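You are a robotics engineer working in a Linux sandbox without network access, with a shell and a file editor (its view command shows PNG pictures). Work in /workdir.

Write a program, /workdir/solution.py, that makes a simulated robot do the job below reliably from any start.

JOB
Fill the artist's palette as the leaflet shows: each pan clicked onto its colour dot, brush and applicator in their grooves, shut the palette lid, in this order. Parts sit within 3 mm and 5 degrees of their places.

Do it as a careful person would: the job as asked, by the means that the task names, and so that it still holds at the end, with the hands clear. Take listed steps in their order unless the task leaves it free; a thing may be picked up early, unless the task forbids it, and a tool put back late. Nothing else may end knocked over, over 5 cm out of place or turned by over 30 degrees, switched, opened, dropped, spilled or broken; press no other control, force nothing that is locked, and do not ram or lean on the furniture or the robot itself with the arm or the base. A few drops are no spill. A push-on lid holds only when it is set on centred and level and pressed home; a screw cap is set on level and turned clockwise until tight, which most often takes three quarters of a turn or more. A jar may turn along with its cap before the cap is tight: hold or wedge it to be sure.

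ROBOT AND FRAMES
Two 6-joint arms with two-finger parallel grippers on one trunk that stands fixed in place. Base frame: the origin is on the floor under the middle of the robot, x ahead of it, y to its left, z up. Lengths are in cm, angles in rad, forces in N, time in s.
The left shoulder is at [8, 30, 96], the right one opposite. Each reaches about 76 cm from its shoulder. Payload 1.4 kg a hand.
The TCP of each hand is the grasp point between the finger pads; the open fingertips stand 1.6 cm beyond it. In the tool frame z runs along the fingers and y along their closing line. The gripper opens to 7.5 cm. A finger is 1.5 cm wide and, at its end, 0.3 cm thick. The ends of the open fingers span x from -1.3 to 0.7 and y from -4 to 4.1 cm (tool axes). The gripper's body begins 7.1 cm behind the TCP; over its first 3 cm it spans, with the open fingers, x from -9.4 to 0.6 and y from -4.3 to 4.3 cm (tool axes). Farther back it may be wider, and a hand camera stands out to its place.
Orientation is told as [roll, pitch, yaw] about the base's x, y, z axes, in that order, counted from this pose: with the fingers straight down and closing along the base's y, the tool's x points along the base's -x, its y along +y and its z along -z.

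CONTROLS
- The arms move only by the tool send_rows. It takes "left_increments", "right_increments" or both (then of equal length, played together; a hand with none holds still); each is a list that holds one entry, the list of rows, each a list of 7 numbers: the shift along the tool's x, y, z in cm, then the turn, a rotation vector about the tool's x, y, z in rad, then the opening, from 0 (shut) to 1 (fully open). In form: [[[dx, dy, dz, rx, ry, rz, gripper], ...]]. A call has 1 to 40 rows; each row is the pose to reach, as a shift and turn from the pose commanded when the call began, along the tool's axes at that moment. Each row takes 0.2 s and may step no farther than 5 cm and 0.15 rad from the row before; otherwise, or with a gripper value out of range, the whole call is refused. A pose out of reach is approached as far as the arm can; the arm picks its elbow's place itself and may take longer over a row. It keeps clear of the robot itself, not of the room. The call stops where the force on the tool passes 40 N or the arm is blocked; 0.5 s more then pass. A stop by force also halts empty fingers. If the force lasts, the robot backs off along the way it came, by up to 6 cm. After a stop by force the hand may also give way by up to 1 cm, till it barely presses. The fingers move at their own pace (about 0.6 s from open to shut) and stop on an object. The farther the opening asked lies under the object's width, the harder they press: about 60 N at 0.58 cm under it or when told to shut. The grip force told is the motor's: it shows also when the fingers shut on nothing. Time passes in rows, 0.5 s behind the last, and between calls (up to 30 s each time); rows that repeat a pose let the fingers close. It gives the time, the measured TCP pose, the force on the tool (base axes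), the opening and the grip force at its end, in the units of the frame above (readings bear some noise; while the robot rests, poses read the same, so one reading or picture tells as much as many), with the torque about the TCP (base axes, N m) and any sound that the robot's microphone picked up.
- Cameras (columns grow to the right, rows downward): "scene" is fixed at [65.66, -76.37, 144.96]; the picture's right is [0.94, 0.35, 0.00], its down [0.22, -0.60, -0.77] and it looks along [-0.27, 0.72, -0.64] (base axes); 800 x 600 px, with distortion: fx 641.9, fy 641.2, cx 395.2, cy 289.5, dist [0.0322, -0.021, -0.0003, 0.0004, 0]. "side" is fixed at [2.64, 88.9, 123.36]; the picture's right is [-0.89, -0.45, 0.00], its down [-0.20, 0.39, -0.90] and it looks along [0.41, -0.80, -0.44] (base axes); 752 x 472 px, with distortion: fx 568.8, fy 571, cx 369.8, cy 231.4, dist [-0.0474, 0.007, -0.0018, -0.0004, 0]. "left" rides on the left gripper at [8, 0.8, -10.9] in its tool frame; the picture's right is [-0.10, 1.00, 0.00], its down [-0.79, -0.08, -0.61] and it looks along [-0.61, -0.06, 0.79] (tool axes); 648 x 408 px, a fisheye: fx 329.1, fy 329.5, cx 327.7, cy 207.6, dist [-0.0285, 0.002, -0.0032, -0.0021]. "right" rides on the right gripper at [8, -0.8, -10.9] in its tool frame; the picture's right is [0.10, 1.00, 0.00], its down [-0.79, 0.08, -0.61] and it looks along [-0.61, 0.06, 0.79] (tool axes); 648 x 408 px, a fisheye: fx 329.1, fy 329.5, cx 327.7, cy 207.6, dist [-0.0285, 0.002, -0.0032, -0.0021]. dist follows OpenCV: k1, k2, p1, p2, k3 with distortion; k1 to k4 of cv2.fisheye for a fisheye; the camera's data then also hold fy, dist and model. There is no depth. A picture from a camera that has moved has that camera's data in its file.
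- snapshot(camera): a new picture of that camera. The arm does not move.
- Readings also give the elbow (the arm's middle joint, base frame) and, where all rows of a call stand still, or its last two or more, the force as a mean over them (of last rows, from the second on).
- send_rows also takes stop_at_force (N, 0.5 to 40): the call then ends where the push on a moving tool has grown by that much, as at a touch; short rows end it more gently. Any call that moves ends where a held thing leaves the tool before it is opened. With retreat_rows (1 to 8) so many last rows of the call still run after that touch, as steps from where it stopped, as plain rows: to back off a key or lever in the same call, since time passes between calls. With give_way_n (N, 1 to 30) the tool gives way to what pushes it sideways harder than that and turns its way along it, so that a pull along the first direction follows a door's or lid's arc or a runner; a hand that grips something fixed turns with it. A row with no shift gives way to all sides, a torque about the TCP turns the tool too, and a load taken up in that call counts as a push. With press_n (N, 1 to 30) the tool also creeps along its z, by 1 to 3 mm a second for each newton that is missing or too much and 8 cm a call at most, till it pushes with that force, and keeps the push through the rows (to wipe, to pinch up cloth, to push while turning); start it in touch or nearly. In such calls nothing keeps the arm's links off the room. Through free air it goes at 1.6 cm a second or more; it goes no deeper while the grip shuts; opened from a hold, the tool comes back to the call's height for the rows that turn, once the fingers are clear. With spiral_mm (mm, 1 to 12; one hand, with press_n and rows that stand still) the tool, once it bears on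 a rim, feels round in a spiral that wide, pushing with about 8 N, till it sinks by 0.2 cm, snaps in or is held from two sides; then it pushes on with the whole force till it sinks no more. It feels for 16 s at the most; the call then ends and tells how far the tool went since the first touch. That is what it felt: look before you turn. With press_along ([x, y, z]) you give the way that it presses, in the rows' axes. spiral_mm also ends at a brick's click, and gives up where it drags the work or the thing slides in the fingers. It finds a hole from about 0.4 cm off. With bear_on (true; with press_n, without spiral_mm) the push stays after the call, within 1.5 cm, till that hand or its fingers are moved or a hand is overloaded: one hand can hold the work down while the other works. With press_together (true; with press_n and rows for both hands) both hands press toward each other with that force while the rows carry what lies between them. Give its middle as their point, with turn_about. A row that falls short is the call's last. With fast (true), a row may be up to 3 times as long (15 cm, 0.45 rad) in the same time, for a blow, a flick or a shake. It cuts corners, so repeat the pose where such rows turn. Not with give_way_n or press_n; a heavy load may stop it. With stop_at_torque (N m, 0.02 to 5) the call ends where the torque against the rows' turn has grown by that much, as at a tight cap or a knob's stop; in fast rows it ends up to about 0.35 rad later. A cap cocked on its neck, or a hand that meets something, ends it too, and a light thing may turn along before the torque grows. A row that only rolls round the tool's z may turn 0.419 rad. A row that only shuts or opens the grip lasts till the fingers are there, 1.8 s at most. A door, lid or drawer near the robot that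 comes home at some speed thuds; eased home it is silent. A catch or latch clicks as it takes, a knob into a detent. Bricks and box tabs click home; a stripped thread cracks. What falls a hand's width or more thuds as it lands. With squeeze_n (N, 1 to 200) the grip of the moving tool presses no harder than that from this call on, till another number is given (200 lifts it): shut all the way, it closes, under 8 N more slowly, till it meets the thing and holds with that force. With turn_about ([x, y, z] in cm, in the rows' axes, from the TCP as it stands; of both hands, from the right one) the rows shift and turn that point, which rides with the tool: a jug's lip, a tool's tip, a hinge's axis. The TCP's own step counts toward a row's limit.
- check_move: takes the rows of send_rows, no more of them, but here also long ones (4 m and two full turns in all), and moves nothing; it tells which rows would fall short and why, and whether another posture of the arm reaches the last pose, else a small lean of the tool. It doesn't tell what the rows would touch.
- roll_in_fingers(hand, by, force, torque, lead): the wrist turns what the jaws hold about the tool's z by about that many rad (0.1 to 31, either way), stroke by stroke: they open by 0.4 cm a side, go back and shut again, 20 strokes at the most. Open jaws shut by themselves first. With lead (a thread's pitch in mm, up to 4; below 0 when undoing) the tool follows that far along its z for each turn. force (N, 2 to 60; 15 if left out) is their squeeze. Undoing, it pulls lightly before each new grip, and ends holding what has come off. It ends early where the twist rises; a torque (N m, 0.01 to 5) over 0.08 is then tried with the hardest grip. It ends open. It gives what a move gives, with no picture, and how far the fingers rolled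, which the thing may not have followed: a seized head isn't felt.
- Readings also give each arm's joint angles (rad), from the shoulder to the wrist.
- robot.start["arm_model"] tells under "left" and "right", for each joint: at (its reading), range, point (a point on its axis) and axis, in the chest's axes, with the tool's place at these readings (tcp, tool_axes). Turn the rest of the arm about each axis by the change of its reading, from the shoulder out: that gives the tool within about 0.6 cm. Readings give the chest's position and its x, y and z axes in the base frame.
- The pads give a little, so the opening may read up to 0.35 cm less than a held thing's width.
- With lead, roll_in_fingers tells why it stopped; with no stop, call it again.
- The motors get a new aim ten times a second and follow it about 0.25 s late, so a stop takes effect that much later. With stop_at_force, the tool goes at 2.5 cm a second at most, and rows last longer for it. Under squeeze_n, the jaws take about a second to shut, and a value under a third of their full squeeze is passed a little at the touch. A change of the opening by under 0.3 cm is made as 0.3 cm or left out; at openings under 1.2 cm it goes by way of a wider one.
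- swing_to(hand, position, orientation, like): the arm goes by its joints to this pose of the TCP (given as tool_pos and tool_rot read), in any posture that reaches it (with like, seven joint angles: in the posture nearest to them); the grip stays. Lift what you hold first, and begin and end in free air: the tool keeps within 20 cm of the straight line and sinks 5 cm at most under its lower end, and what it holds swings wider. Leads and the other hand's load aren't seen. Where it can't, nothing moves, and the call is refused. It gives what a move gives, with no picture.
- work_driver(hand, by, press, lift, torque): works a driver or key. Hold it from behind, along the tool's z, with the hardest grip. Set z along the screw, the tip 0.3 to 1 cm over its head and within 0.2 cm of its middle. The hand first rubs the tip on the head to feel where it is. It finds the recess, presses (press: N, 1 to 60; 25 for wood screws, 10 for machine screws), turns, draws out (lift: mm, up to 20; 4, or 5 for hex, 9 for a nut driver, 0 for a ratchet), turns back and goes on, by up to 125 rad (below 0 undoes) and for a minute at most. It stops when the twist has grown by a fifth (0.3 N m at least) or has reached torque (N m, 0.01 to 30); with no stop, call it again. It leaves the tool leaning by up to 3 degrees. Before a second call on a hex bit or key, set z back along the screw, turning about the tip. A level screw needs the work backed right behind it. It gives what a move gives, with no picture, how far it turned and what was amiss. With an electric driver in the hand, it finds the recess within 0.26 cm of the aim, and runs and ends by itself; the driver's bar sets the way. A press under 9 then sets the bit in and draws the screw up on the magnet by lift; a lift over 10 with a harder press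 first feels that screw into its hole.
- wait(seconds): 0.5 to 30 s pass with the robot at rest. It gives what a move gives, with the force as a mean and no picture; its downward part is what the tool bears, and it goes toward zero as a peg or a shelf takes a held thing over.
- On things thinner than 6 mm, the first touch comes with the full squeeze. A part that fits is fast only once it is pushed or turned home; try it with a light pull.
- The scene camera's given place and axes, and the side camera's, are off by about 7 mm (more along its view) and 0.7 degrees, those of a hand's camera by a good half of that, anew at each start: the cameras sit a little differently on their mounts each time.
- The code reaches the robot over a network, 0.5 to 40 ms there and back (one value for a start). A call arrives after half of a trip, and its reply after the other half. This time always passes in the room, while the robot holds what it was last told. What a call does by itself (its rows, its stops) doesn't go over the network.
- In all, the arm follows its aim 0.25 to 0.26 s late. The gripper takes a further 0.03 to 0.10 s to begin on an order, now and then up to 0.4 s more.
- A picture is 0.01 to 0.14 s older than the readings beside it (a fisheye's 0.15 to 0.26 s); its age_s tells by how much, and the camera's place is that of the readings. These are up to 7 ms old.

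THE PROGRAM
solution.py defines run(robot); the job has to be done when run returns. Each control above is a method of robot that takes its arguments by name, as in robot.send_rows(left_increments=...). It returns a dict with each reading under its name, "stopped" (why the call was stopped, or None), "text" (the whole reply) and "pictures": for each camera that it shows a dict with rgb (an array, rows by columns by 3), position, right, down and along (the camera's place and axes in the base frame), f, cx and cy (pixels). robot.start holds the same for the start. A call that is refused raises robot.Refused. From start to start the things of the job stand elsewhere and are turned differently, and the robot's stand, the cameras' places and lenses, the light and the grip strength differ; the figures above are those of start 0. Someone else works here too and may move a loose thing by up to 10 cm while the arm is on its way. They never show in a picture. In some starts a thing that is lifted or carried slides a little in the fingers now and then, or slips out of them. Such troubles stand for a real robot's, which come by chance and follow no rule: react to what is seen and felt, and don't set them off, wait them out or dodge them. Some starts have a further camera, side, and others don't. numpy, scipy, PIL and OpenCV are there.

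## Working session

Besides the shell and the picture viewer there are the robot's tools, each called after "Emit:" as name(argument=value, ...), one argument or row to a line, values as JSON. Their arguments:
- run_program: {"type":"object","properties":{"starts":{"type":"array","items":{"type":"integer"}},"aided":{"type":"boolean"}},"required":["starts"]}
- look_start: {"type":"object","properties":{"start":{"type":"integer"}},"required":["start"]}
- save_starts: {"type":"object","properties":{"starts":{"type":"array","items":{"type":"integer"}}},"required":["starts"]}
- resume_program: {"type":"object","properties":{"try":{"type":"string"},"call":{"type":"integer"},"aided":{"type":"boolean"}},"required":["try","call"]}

Start 0 reads:
clock: 0.0
left_tool_pos: [30.65, 30.02, 103.27]
left_tool_rot: [0.007, -0.005, -0.009]
left_contact_force: [0.6, -0.7, 0.3]
left_torque: [0.03, 0.0, -0.01]
left_opening: 7.5
left_finger_force: 0.1
left_joint angles: [0.003, 0.086, 0.0, 1.525, 1.525, 1.578, -0.003]
left_elbow: [10.21, 30.01, 122.28]
right_tool_pos: [25.96, -46.1, 103.27]
right_tool_rot: [-0.012, -0.002, -0.002]
right_contact_force: [1.0, 1.1, -0.2]
right_torque: [0.0, 0.02, -0.02]
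right_opening: 7.5
right_finger_force: 0.0
right_joint angles: [-0.579, 0.086, 0.0, 1.525, 1.522, 1.58, -0.578]
right_elbow: [9.6, -32.3, 122.28]
chest position: [-0.03, 0.01, 95.99]
chest axes: [[1.0, 0.0, 0.0], [0.0, 1.0, 0.0], [0.0, 0.0, 1.0]]
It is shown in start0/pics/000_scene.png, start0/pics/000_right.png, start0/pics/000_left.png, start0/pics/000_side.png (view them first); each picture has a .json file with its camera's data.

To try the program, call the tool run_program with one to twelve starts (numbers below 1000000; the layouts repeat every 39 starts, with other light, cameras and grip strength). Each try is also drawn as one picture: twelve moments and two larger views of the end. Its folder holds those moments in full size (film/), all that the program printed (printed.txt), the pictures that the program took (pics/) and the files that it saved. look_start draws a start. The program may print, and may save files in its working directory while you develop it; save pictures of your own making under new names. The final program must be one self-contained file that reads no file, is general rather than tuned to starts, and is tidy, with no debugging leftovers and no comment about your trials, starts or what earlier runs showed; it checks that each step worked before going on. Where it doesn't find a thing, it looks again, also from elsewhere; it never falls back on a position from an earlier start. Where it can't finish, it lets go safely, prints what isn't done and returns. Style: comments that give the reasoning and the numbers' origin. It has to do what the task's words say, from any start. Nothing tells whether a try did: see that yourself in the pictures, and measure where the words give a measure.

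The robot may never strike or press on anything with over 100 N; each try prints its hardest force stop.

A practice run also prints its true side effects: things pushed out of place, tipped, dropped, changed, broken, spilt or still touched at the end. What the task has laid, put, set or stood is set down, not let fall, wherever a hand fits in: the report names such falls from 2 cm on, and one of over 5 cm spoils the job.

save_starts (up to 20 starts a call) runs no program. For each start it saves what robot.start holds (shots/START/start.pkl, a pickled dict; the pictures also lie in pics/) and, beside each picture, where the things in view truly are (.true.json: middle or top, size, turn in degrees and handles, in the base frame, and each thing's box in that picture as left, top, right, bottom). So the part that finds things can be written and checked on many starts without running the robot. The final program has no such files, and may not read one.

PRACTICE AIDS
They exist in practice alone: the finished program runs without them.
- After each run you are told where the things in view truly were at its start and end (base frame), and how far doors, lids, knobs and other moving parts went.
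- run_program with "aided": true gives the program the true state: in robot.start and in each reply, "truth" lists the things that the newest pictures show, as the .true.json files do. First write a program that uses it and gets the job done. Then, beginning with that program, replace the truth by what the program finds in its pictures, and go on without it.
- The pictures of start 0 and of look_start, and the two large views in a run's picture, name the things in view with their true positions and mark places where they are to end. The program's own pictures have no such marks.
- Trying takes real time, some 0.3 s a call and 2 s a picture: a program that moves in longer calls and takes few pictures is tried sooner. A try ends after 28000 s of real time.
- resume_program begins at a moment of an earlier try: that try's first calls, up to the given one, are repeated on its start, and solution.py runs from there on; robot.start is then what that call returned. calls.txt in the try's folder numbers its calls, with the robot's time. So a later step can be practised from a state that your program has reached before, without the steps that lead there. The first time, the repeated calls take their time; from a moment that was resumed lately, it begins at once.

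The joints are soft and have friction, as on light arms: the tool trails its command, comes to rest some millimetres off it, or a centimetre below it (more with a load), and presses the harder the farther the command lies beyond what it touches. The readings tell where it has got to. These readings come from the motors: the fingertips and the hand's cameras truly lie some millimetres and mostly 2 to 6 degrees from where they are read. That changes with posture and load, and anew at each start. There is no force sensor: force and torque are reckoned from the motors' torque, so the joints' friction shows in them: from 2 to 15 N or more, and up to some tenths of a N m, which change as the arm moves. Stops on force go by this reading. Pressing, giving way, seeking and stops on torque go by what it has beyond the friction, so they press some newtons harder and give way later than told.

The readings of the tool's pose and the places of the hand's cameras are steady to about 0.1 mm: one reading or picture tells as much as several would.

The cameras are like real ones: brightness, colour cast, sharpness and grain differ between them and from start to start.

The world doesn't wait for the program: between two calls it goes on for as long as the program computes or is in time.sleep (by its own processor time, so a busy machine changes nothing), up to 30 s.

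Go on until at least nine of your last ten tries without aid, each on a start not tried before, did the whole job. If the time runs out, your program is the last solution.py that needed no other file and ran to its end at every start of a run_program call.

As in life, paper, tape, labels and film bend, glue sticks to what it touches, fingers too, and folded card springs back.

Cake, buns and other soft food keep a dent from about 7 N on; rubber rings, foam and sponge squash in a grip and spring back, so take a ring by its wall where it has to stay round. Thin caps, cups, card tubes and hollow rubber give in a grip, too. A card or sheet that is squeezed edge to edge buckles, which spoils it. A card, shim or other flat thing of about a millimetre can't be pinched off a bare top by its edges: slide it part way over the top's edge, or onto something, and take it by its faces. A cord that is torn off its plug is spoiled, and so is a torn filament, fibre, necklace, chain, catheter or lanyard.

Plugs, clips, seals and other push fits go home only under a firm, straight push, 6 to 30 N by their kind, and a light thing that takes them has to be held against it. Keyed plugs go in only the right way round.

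```bash
cd /workdir; ls -laR . | head -50; for f in start0/pics/*.json; do echo $f; cat $f; echo; done
```

```text
.:
total 16
drwxr-xr-x  4 agent agent 4096 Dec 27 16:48 .
drwxr-xr-x 22 root  root  4096 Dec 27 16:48 ..
drwxr-xr-x  2 agent agent 4096 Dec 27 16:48 pics
drwxr-xr-x  3 agent agent 4096 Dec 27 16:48 start0

./pics:
total 8
drwxr-xr-x 2 agent agent 4096 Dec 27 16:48 .
drwxr-xr-x 4 agent agent 4096 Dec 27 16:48 ..

./start0:
total 12
drwxr-xr-x 3 agent agent 4096 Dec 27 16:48 .
drwxr-xr-x 4 agent agent 4096 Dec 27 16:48 ..
drwxr-xr-x 2 agent agent 4096 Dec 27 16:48 pics

./start0/pics:
total 1996
drwxr-xr-x 2 agent agent   4096 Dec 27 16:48 .
drwxr-xr-x 3 agent agent   4096 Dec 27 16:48 ..
-rw-r--r-- 1 agent agent    271 Jan  1  1970 000_left.json
-rw-r--r-- 1 agent agent 409079 Jan  1  1970 000_left.png
-rw-r--r-- 1 agent agent    275 Jan  1  1970 000_right.json
-rw-r--r-- 1 agent agent 412272 Jan  1  1970 000_right.png
-rw-r--r-- 1 agent agent    271 Jan  1  1970 000_scene.json
-rw-r--r-- 1 agent agent 708789 Jan  1  1970 000_scene.png
-rw-r--r-- 1 agent agent    274 Jan  1  1970 000_side.json
-rw-r--r-- 1 agent agent 479664 Jan  1  1970 000_side.png
start0/pics/000_left.json
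{"position": [22.6, 30.82, 114.21], "right": [0.1044, 0.9945, 0.007], "down": [0.7833, -0.0865, 0.6156], "along": [0.6128, -0.0588, -0.788], "f": 329.1, "cx": 327.7, "cy": 207.6, "fy": 329.5, "dist": [-0.0285, 0.002, -0.0032, -0.0021], "model": "fisheye", "age_s": 0.249}
start0/pics/000_right.json
{"position": [17.92, -46.71, 114.22], "right": [-0.0959, 0.9953, -0.0127], "down": [0.7854, 0.0835, 0.6133], "along": [0.6115, 0.0488, -0.7897], "f": 329.1, "cx": 327.7, "cy": 207.6, "fy": 329.5, "dist": [-0.0285, 0.002, -0.0032, -0.0021], "model": "fisheye", "age_s": 0.162}
start0/pics/000_scene.json
{"position": [65.66, -76.37, 144.96], "right": [0.938, 0.3466, 0.0], "down": [0.222, -0.601, -0.7678], "along": [-0.2661, 0.7202, -0.6407], "f": 641.9, "cx": 395.2, "cy": 289.5, "fy": 641.2, "dist": [0.0322, -0.021, -0.0003, 0.0004, 0], "model": "radial", "age_s": 0.028}
start0/pics/000_side.json
{"position": [2.64, 88.9, 123.36], "right": [-0.8921, -0.4517, 0.0], "down": [-0.1977, 0.3904, -0.8991], "along": [0.4062, -0.8022, -0.4376], "f": 568.8, "cx": 369.8, "cy": 231.4, "fy": 571.0, "dist": [-0.0474, 0.007, -0.0018, -0.0004, 0], "model": "radial", "age_s": 0.035}
```

View /workdir/start0/pics/000_scene.png

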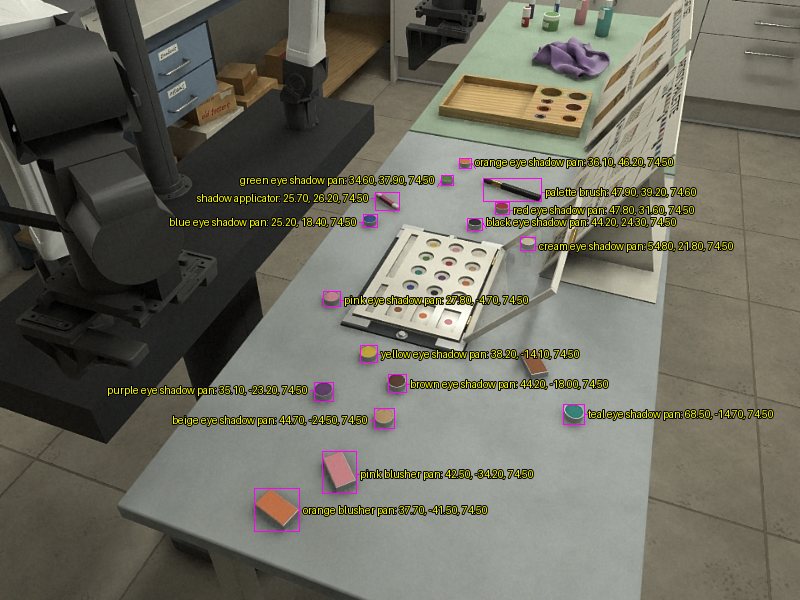

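View /workdir/start0/pics/000_right.png

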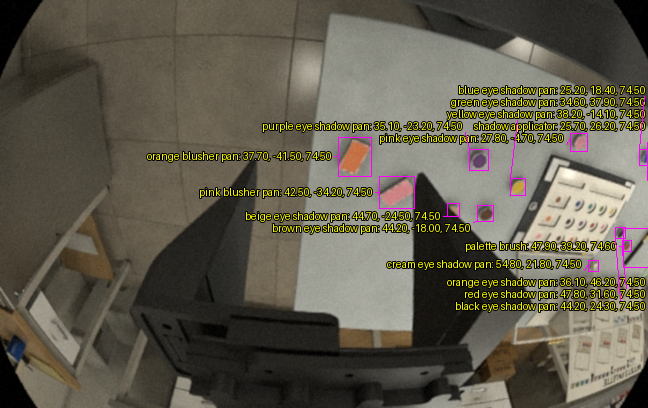

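View /workdir/start0/pics/000_left.png

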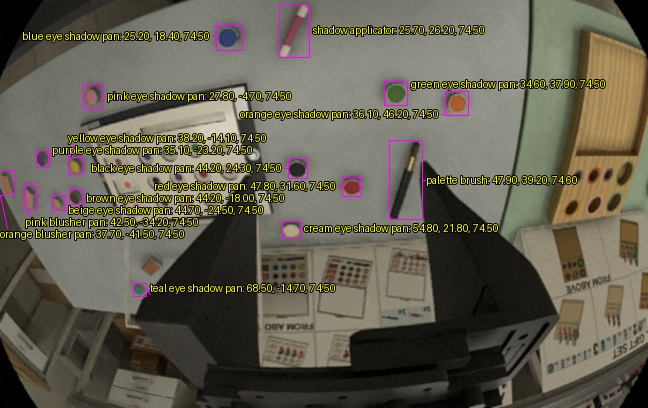

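View /workdir/start0/pics/000_side.png

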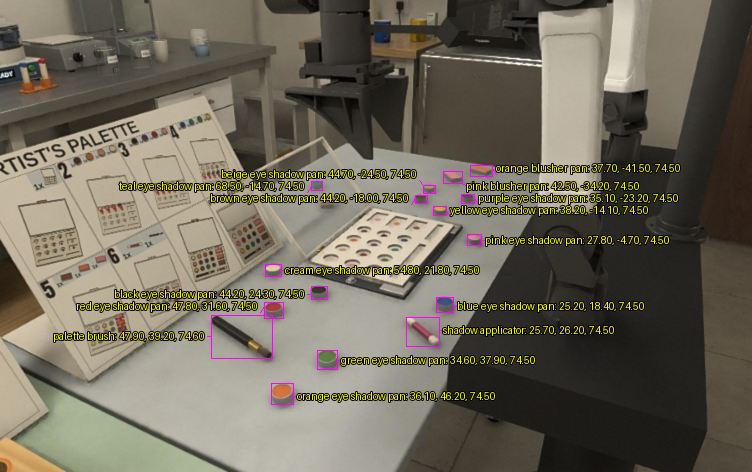

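Emit:
save_starts(
  starts=[0,1,2,3,4,5,6,7,8,9,10,11,12,13,14,15,16,17,18,19],
)

```text
shots/0: start.pkl, pics/000_scene.true.json, pics/000_right.true.json, pics/000_left.true.json, pics/000_side.true.json
shots/1: start.pkl, pics/000_scene.true.json, pics/000_right.true.json, pics/000_left.true.json, pics/000_side.true.json
shots/2: start.pkl, pics/000_scene.true.json, pics/000_right.true.json, pics/000_left.true.json, pics/000_side.true.json
shots/3: start.pkl, pics/000_scene.true.json, pics/000_right.true.json, pics/000_left.true.json, pics/000_side.true.json
shots/4: start.pkl, pics/000_scene.true.json, pics/000_right.true.json, pics/000_left.true.json, pics/000_side.true.json
shots/5: start.pkl, pics/000_scene.true.json, pics/000_right.true.json, pics/000_left.true.json, pics/000_side.true.json
shots/6: start.pkl, pics/000_scene.true.json, pics/000_right.true.json, pics/000_left.true.json, pics/000_side.true.json
shots/7: start.pkl, pics/000_scene.true.json, pics/000_right.true.json, pics/000_left.true.json, pics/000_side.true.json
shots/8: start.pkl, pics/000_scene.true.json, pics/000_right.true.json, pics/000_left.true.json, pics/000_side.true.json
shots/9: start.pkl, pics/000_scene.true.json, pics/000_right.true.json, pics/000_left.true.json, pics/000_side.true.json
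shots/10: start.pkl, pics/000_scene.true.json, pics/000_right.true.json, pics/000_left.true.json, pics/000_side.true.json
shots/11: start.pkl, pics/000_scene.true.json, pics/000_right.true.json, pics/000_left.true.json, pics/000_side.true.json
shots/12: start.pkl, pics/000_scene.true.json, pics/000_right.true.json, pics/000_left.true.json, pics/000_side.true.json
shots/13: start.pkl, pics/000_scene.true.json, pics/000_right.true.json, pics/000_left.true.json, pics/000_side.true.json
shots/14: start.pkl, pics/000_scene.true.json, pics/000_right.true.json, pics/000_left.true.json, pics/000_side.true.json
shots/15: start.pkl, pics/000_scene.true.json, pics/000_right.true.json, pics/000_left.true.json, pics/000_side.true.json
shots/16: start.pkl, pics/000_scene.true.json, pics/000_right.true.json, pics/000_left.true.json, pics/000_side.true.json
shots/17: start.pkl, pics/000_scene.true.json, pics/000_right.true.json, pics/000_left.true.json, pics/000_side.true.json
shots/18: start.pkl, pics/000_scene.true.json, pics/000_right.true.json, pics/000_left.true.json, pics/000_side.true.json
shots/19: start.pkl, pics/000_scene.true.json, pics/000_right.true.json, pics/000_left.true.json, pics/000_side.true.json
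```

```bash
cd /workdir; nproc; free -g; python3 -c "import cv2, scipy, numpy, sys; print(cv2.__version__, scipy.__version__, numpy.__version__, sys.version)"; pip list 2>/dev/null | head -60
```

```text
2
               total        used        free      shared  buff/cache   available
Mem:               3           0           3           0           0           3
Swap:              0           0           0
4.12.0 1.16.1 2.3.5 3.13.15 (main, Aug  5 2026, 12:25:43) [GCC 15.3.0]
```

Emit:
save_starts(
  starts=[20,21,22,23,24,25,26,27,28,29,30,31,32,33,34,35,36,37,38,39],
)

```text
shots/20: start.pkl, pics/000_scene.true.json, pics/000_right.true.json, pics/000_left.true.json, pics/000_side.true.json
shots/21: start.pkl, pics/000_scene.true.json, pics/000_right.true.json, pics/000_left.true.json, pics/000_side.true.json
shots/22: start.pkl, pics/000_scene.true.json, pics/000_right.true.json, pics/000_left.true.json, pics/000_side.true.json
shots/23: start.pkl, pics/000_scene.true.json, pics/000_right.true.json, pics/000_left.true.json, pics/000_side.true.json
shots/24: start.pkl, pics/000_scene.true.json, pics/000_right.true.json, pics/000_left.true.json, pics/000_side.true.json
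shots/25: start.pkl, pics/000_scene.true.json, pics/000_right.true.json, pics/000_left.true.json, pics/000_side.true.json
shots/26: start.pkl, pics/000_scene.true.json, pics/000_right.true.json, pics/000_left.true.json, pics/000_side.true.json
shots/27: start.pkl, pics/000_scene.true.json, pics/000_right.true.json, pics/000_left.true.json, pics/000_side.true.json
shots/28: start.pkl, pics/000_scene.true.json, pics/000_right.true.json, pics/000_left.true.json, pics/000_side.true.json
shots/29: start.pkl, pics/000_scene.true.json, pics/000_right.true.json, pics/000_left.true.json, pics/000_side.true.json
shots/30: start.pkl, pics/000_scene.true.json, pics/000_right.true.json, pics/000_left.true.json, pics/000_side.true.json
shots/31: start.pkl, pics/000_scene.true.json, pics/000_right.true.json, pics/000_left.true.json, pics/000_side.true.json
shots/32: start.pkl, pics/000_scene.true.json, pics/000_right.true.json, pics/000_left.true.json, pics/000_side.true.json
shots/33: start.pkl, pics/000_scene.true.json, pics/000_right.true.json, pics/000_left.true.json, pics/000_side.true.json
shots/34: start.pkl, pics/000_scene.true.json, pics/000_right.true.json, pics/000_left.true.json, pics/000_side.true.json
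shots/35: start.pkl, pics/000_scene.true.json, pics/000_right.true.json, pics/000_left.true.json, pics/000_side.true.json
shots/36: start.pkl, pics/000_scene.true.json, pics/000_right.true.json, pics/000_left.true.json, pics/000_side.true.json
shots/37: start.pkl, pics/000_scene.true.json, pics/000_right.true.json, pics/000_left.true.json, pics/000_side.true.json
shots/38: start.pkl, pics/000_scene.true.json, pics/000_right.true.json, pics/000_left.true.json, pics/000_side.true.json
shots/39: start.pkl, pics/000_scene.true.json, pics/000_right.true.json, pics/000_left.true.json, pics/000_side.true.json
```

```bash
cd /workdir; ls -la shots/0 shots/0/pics; cat shots/0/pics/000_scene.true.json; python3 -c "
import pickle
s=pickle.load(open('shots/0/start.pkl','rb'))
for k,v in s.items():
    if k=='pictures':
        for c,p in v.items(): print(c,{a:(b if a!='rgb' else b.shape) for a,b in p.items()})
    else: print(k,repr(v))
"
```

```text
shots/0:
total 4016
drwxr-xr-x  3 agent agent    4096 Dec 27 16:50 .
drwxr-xr-x 42 agent agent    4096 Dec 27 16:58 ..
drwxr-xr-x  2 agent agent    4096 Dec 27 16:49 pics
-rw-r--r--  1 agent agent 4096588 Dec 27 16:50 start.pkl

shots/0/pics:
total 1960
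drwxr-xr-x 2 agent agent   4096 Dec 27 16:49 .
drwxr-xr-x 3 agent agent   4096 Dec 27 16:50 ..
-rw-r--r-- 1 agent agent    271 Jan  1  1970 000_left.json
-rw-r--r-- 1 agent agent 389866 Jan  1  1970 000_left.png
-rw-r--r-- 1 agent agent   2733 Jan  1  1970 000_left.true.json
-rw-r--r-- 1 agent agent    275 Jan  1  1970 000_right.json
-rw-r--r-- 1 agent agent 403153 Jan  1  1970 000_right.png
-rw-r--r-- 1 agent agent   2725 Jan  1  1970 000_right.true.json
-rw-r--r-- 1 agent agent    271 Jan  1  1970 000_scene.json
-rw-r--r-- 1 agent agent 703259 Jan  1  1970 000_scene.png
-rw-r--r-- 1 agent agent   2754 Jan  1  1970 000_scene.true.json
-rw-r--r-- 1 agent agent    274 Jan  1  1970 000_side.json
-rw-r--r-- 1 agent agent 460320 Jan  1  1970 000_side.png
-rw-r--r-- 1 agent agent   2754 Jan  1  1970 000_side.true.json
{"time_s": 0.0, "things": [{"name": "palette brush", "centre": [47.9, 39.2, 74.6], "size": [13.0, 1.2, 1.2], "yaw": 166.0, "tilt": 0, "foot_top_z": [74.0, 75.2], "box": [483, 178, 541, 201]}, {"name": "shadow applicator", "centre": [25.7, 26.2, 74.5], "size": [7.0, 1.1, 1.0], "yaw": -30.0, "tilt": 0, "foot_top_z": [74.0, 75.0], "box": [375, 192, 399, 210]}, {"name": "cream eye shadow pan", "centre": [54.8, 21.8, 74.5], "size": [2.6, 2.6, 1.1], "yaw": 30.0, "tilt": 0, "foot_top_z": [74.0, 75.1], "box": [520, 237, 535, 250]}, {"name": "beige eye shadow pan", "centre": [44.7, -24.5, 74.5], "size": [2.6, 2.6, 1.1], "yaw": -179.0, "tilt": 0, "foot_top_z": [74.0, 75.1], "box": [374, 408, 394, 428]}, {"name": "orange eye shadow pan", "centre": [36.1, 46.2, 74.5], "size": [2.6, 2.6, 1.1], "yaw": -142.0, "tilt": 0, "foot_top_z": [74.0, 75.1], "box": [459, 158, 471, 168]}, {"name": "brown eye shadow pan", "centre": [44.2, -18.0, 74.5], "size": [2.6, 2.6, 1.1], "yaw": -25.0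, "tilt": 0, "foot_top_z": [74.0, 75.1], "box": [388, 374, 406, 392]}, {"name": "pink eye shadow pan", "centre": [27.8, -4.7, 74.5], "size": [2.6, 2.6, 1.1], "yaw": -124.0, "tilt": 0, "foot_top_z": [74.0, 75.1], "box": [323, 291, 340, 306]}, {"name": "red eye shadow pan", "centre": [47.8, 31.6, 74.5], "size": [2.6, 2.6, 1.1], "yaw": -156.0, "tilt": 0, "foot_top_z": [74.0, 75.1], "box": [495, 202, 509, 214]}, {"name": "purple eye shadow pan", "centre": [35.1, -23.2, 74.5], "size": [2.6, 2.6, 1.1], "yaw": 54.0, "tilt": 0, "foot_top_z": [74.0, 75.1], "box": [314, 382, 333, 401]}, {"name": "black eye shadow pan", "centre": [44.2, 24.3, 74.5], "size": [2.6, 2.6, 1.1], "yaw": 49.0, "tilt": 0, "foot_top_z": [74.0, 75.1], "box": [467, 218, 482, 230]}, {"name": "yellow eye shadow pan", "centre": [38.2, -14.1, 74.5], "size": [2.6, 2.6, 1.1], "yaw": -132.0, "tilt": 0, "foot_top_z": [74.0, 75.1], "box": [360, 345, 377, 362]}, {"name": "green eye shadow pan", "centre": [34.6, 37.9, 74.5], "size": [2.6, 2.6, 1.1], "yaw": -54.0, "tilt": 0, "foot_top_z": [74.0, 75.1], "box": [441, 175, 453, 185]}, {"name": "teal eye shadow pan", "centre": [68.5, -14.7, 74.5], "size": [2.6, 2.6, 1.1], "yaw": -40.0, "tilt": 0, "foot_top_z": [74.0, 75.1], "box": [563, 404, 584, 424]}, {"name": "blue eye shadow pan", "centre": [25.2, 18.4, 74.5], "size": [2.6, 2.6, 1.1], "yaw": 97.0, "tilt": 0, "foot_top_z": [74.0, 75.1], "box": [363, 214, 377, 227]}, {"name": "pink blusher pan", "centre": [42.5, -34.2, 74.5], "size": [4.8, 2.7, 1.1], "yaw": 136.0, "tilt": 0, "foot_top_z": [74.0, 75.1], "box": [322, 451, 356, 493]}, {"name": "orange blusher pan", "centre": [37.7, -41.5, 74.5], "size": [4.8, 2.7, 1.1], "yaw": -16.0, "tilt": 0, "foot_top_z": [74.0, 75.1], "box": [254, 488, 299, 531]}]}stopped None
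text 'clock: 0.0\nleft_tool_pos: [30.65, 30.02, 103.27]\nleft_tool_rot: [0.007, -0.005, -0.009]\nleft_contact_force: [0.6, -0.7, 0.3]\nleft_torque: [0.03, 0.0, -0.01]\nleft_opening: 7.5\nleft_finger_force: 0.1\nleft_joint angles: [0.003, 0.086, 0.0, 1.525, 1.525, 1.578, -0.003]\nleft_elbow: [10.21, 30.01, 122.28]\nright_tool_pos: [25.96, -46.1, 103.27]\nright_tool_rot: [-0.012, -0.002, -0.002]\nright_contact_force: [1.0, 1.1, -0.2]\nright_torque: [0.0, 0.02, -0.02]\nright_opening: 7.5\nright_finger_force: 0.0\nright_joint angles: [-0.579, 0.086, 0.0, 1.525, 1.522, 1.58, -0.578]\nright_elbow: [9.6, -32.3, 122.28]\nchest position: [-0.03, 0.01, 95.99]\nchest axes: [[1.0, 0.0, 0.0], [0.0, 1.0, 0.0], [0.0, 0.0, 1.0]]'
clock 0.0
left_tool_pos [30.65, 30.02, 103.27]
left_tool_rot [0.007, -0.005, -0.009]
left_contact_force [0.6, -0.7, 0.3]
left_torque [0.03, 0.0, -0.01]
left_opening 7.5
left_finger_force 0.1
left_joint angles [0.003, 0.086, 0.0, 1.525, 1.525, 1.578, -0.003]
left_elbow [10.21, 30.01, 122.28]
right_tool_pos [25.96, -46.1, 103.27]
right_tool_rot [-0.012, -0.002, -0.002]
right_contact_force [1.0, 1.1, -0.2]
right_torque [0.0, 0.02, -0.02]
right_opening 7.5
right_finger_force 0.0
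right_joint angles [-0.579, 0.086, 0.0, 1.525, 1.522, 1.58, -0.578]
right_elbow [9.6, -32.3, 122.28]
chest position [-0.03, 0.01, 95.99]
chest axes [[1.0, 0.0, 0.0], [0.0, 1.0, 0.0], [0.0, 0.0, 1.0]]
scene {'position': array([ 65.66, -76.37, 144.96]), 'right': array([0.938 , 0.3466, 0.    ]), 'down': array([ 0.222 , -0.601 , -0.7678]), 'along': array([-0.2661,  0.7202, -0.6407]), 'f': 641.9, 'cx': 395.2, 'cy': 289.5, 'fy': 641.2, 'dist': array([ 0.0322, -0.021 , -0.0003,  0.0004,  0.    ]), 'model': 'radial', 'age_s': 0.028, 'rgb': (600, 800, 3)}
right {'position': array([ 17.92, -46.71, 114.22]), 'right': array([-0.0959,  0.9953, -0.0127]), 'down': array([0.7854, 0.0835, 0.6133]), 'along': array([ 0.6115,  0.0488, -0.7897]), 'f': 329.1, 'cx': 327.7, 'cy': 207.6, 'fy': 329.5, 'dist': array([-0.0285,  0.002 , -0.0032, -0.0021]), 'model': 'fisheye', 'age_s': 0.162, 'rgb': (408, 648, 3)}
left {'position': array([ 22.6 ,  30.82, 114.21]), 'right': array([0.1044, 0.9945, 0.007 ]), 'down': array([ 0.7833, -0.0865,  0.6156]), 'along': array([ 0.6128, -0.0588, -0.788 ]), 'f': 329.1, 'cx': 327.7, 'cy': 207.6, 'fy': 329.5, 'dist': array([-0.0285,  0.002 , -0.0032, -0.0021]), 'model': 'fisheye', 'age_s': 0.249, 'rgb': (408, 648, 3)}
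side {'position': array([  2.64,  88.9 , 123.36]), 'right': array([-0.8921, -0.4517,  0.    ]), 'down': array([-0.1977,  0.3904, -0.8991]), 'along': array([ 0.4062, -0.8022, -0.4376]), 'f': 568.8, 'cx': 369.8, 'cy': 231.4, 'fy': 571.0, 'dist': array([-0.0474,  0.007 , -0.0018, -0.0004,  0.    ]), 'model': 'radial', 'age_s': 0.035, 'rgb': (472, 752, 3)}
arm_model {'left': {'at': [0.00419, 0.085, 0.0, 1.52612, 1.52594, 1.57725, -0.00367], 'range': [[-2.58309, 3.01942], [-1.53589, 2.05949], [0.0, 0.0], [0.03491, 3.05433], [-1.53589, 1.53589], [0.03491, 3.10669], [-2.05949, 2.05949]], 'point': [[6.0, 30.0, -4.09], [8.0, 29.99, 0.0], [8.0, 29.99, 0.0], [10.24, 29.98, 26.3], [34.96, 29.88, 31.31], [38.94, 29.86, 23.93], [35.01, 29.9, 20.38]], 'axis': [[0.0, 0.0, -1.0], [0.0042, 1.0, 0.0], [0.0, 0.0, 0.0], [0.0042, 1.0, 0.0], [0.0042, 1.0, 0.0], [1.0, -0.0042, 0.0046], [-0.0047, -0.0065, 1.0]], 'slides': [False, False, False, False, False, False, False], 'tcp': [30.67, 30.02, 7.26], 'tool_axes': [[-1.0, 0.0079, -0.0046], [0.0078, 0.9999, 0.0065], [0.0047, 0.0065, -1.0]]}, 'right': {'at': [-0.57927, 0.08639, 0.0, 1.52489, 1.52193, 1.58005, -0.57701], 'range': [[-2.58309, 3.01942], [-1.53589, 2.05949], [0.0, 0.0], [0.03491, 3.05433], [-1.53589, 1.53589], [0.03491, 3.10669], [-2.05949, 2.05949]], 'point': [[6.0, -30.0, -4.09], [7.68, -31.09, 0.0], [7.68, -31.09, 0.0], [9.58, -32.34, 26.3], [30.27, -45.87, 31.31], [33.63, -48.07, 23.94], [30.33, -45.95, 20.38]], 'axis': [[0.0, 0.0, 1.0], [0.5475, 0.8368, 0.0], [0.0, 0.0, 0.0], [0.5475, 0.8368, 0.0], [0.5475, 0.8368, 0.0], [-0.8368, 0.5475, -0.0086], [0.0021, -0.0124, -0.9999]], 'slides': [False, False, False, False, False, False, False], 'tcp': [25.96, -46.11, 7.27], 'tool_axes': [[-1.0, 0.0024, -0.0022], [0.0025, 0.9999, -0.0124],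 [0.0021, -0.0124, -0.9999]]}}
```

```bash
cd /workdir; mkdir -p w; cat > w/mont.py <<'E'
import cv2, numpy as np, sys
def mont(files,cols,scale=1.0,out='w/m.png',labels=None):
    ims=[]
    for i,f in enumerate(files):
        im=cv2.imread(f) if isinstance(f,str) else f
        if im is None: im=np.zeros((100,100,3),np.uint8)
        if scale!=1: im=cv2.resize(im,None,fx=scale,fy=scale,interpolation=cv2.INTER_AREA if scale<1 else cv2.INTER_CUBIC)
        im=im.copy()
        if labels: cv2.putText(im,str(labels[i]),(3,16),0,0.55,(0,255,255),1,cv2.LINE_AA)
        ims.append(im)
    h=max(i.shape[0] for i in ims); w=max(i.shape[1] for i in ims)
    rows=(len(ims)+cols-1)//cols
    M=np.zeros((rows*h,cols*w,3),np.uint8)
    for k,im in enumerate(ims):
        r,c=divmod(k,cols); M[r*h:r*h+im.shape[0],c*w:c*w+im.shape[1]]=im
    cv2.imwrite(out,M)
E
python3 -c "
import sys; sys.path.insert(0,'w')
from mont import *
mont([f'shots/{i}/pics/000_scene.png' for i in range(12)],4,0.6,'w/m0.png',list(range(12)))
im=cv2.imread('shots/0/pics/000_scene.png'); cv2.imwrite('w/c0.png',cv2.resize(im[180:420,320:640],None,fx=4,fy=4,interpolation=cv2.INTER_CUBIC))
im=cv2.imread('shots/0/pics/000_side.png'); cv2.imwrite('w/c1.png',cv2.resize(im[90:400,0:480],None,fx=3,fy=3,interpolation=cv2.INTER_CUBIC))
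"
```

```text
(no output)
```

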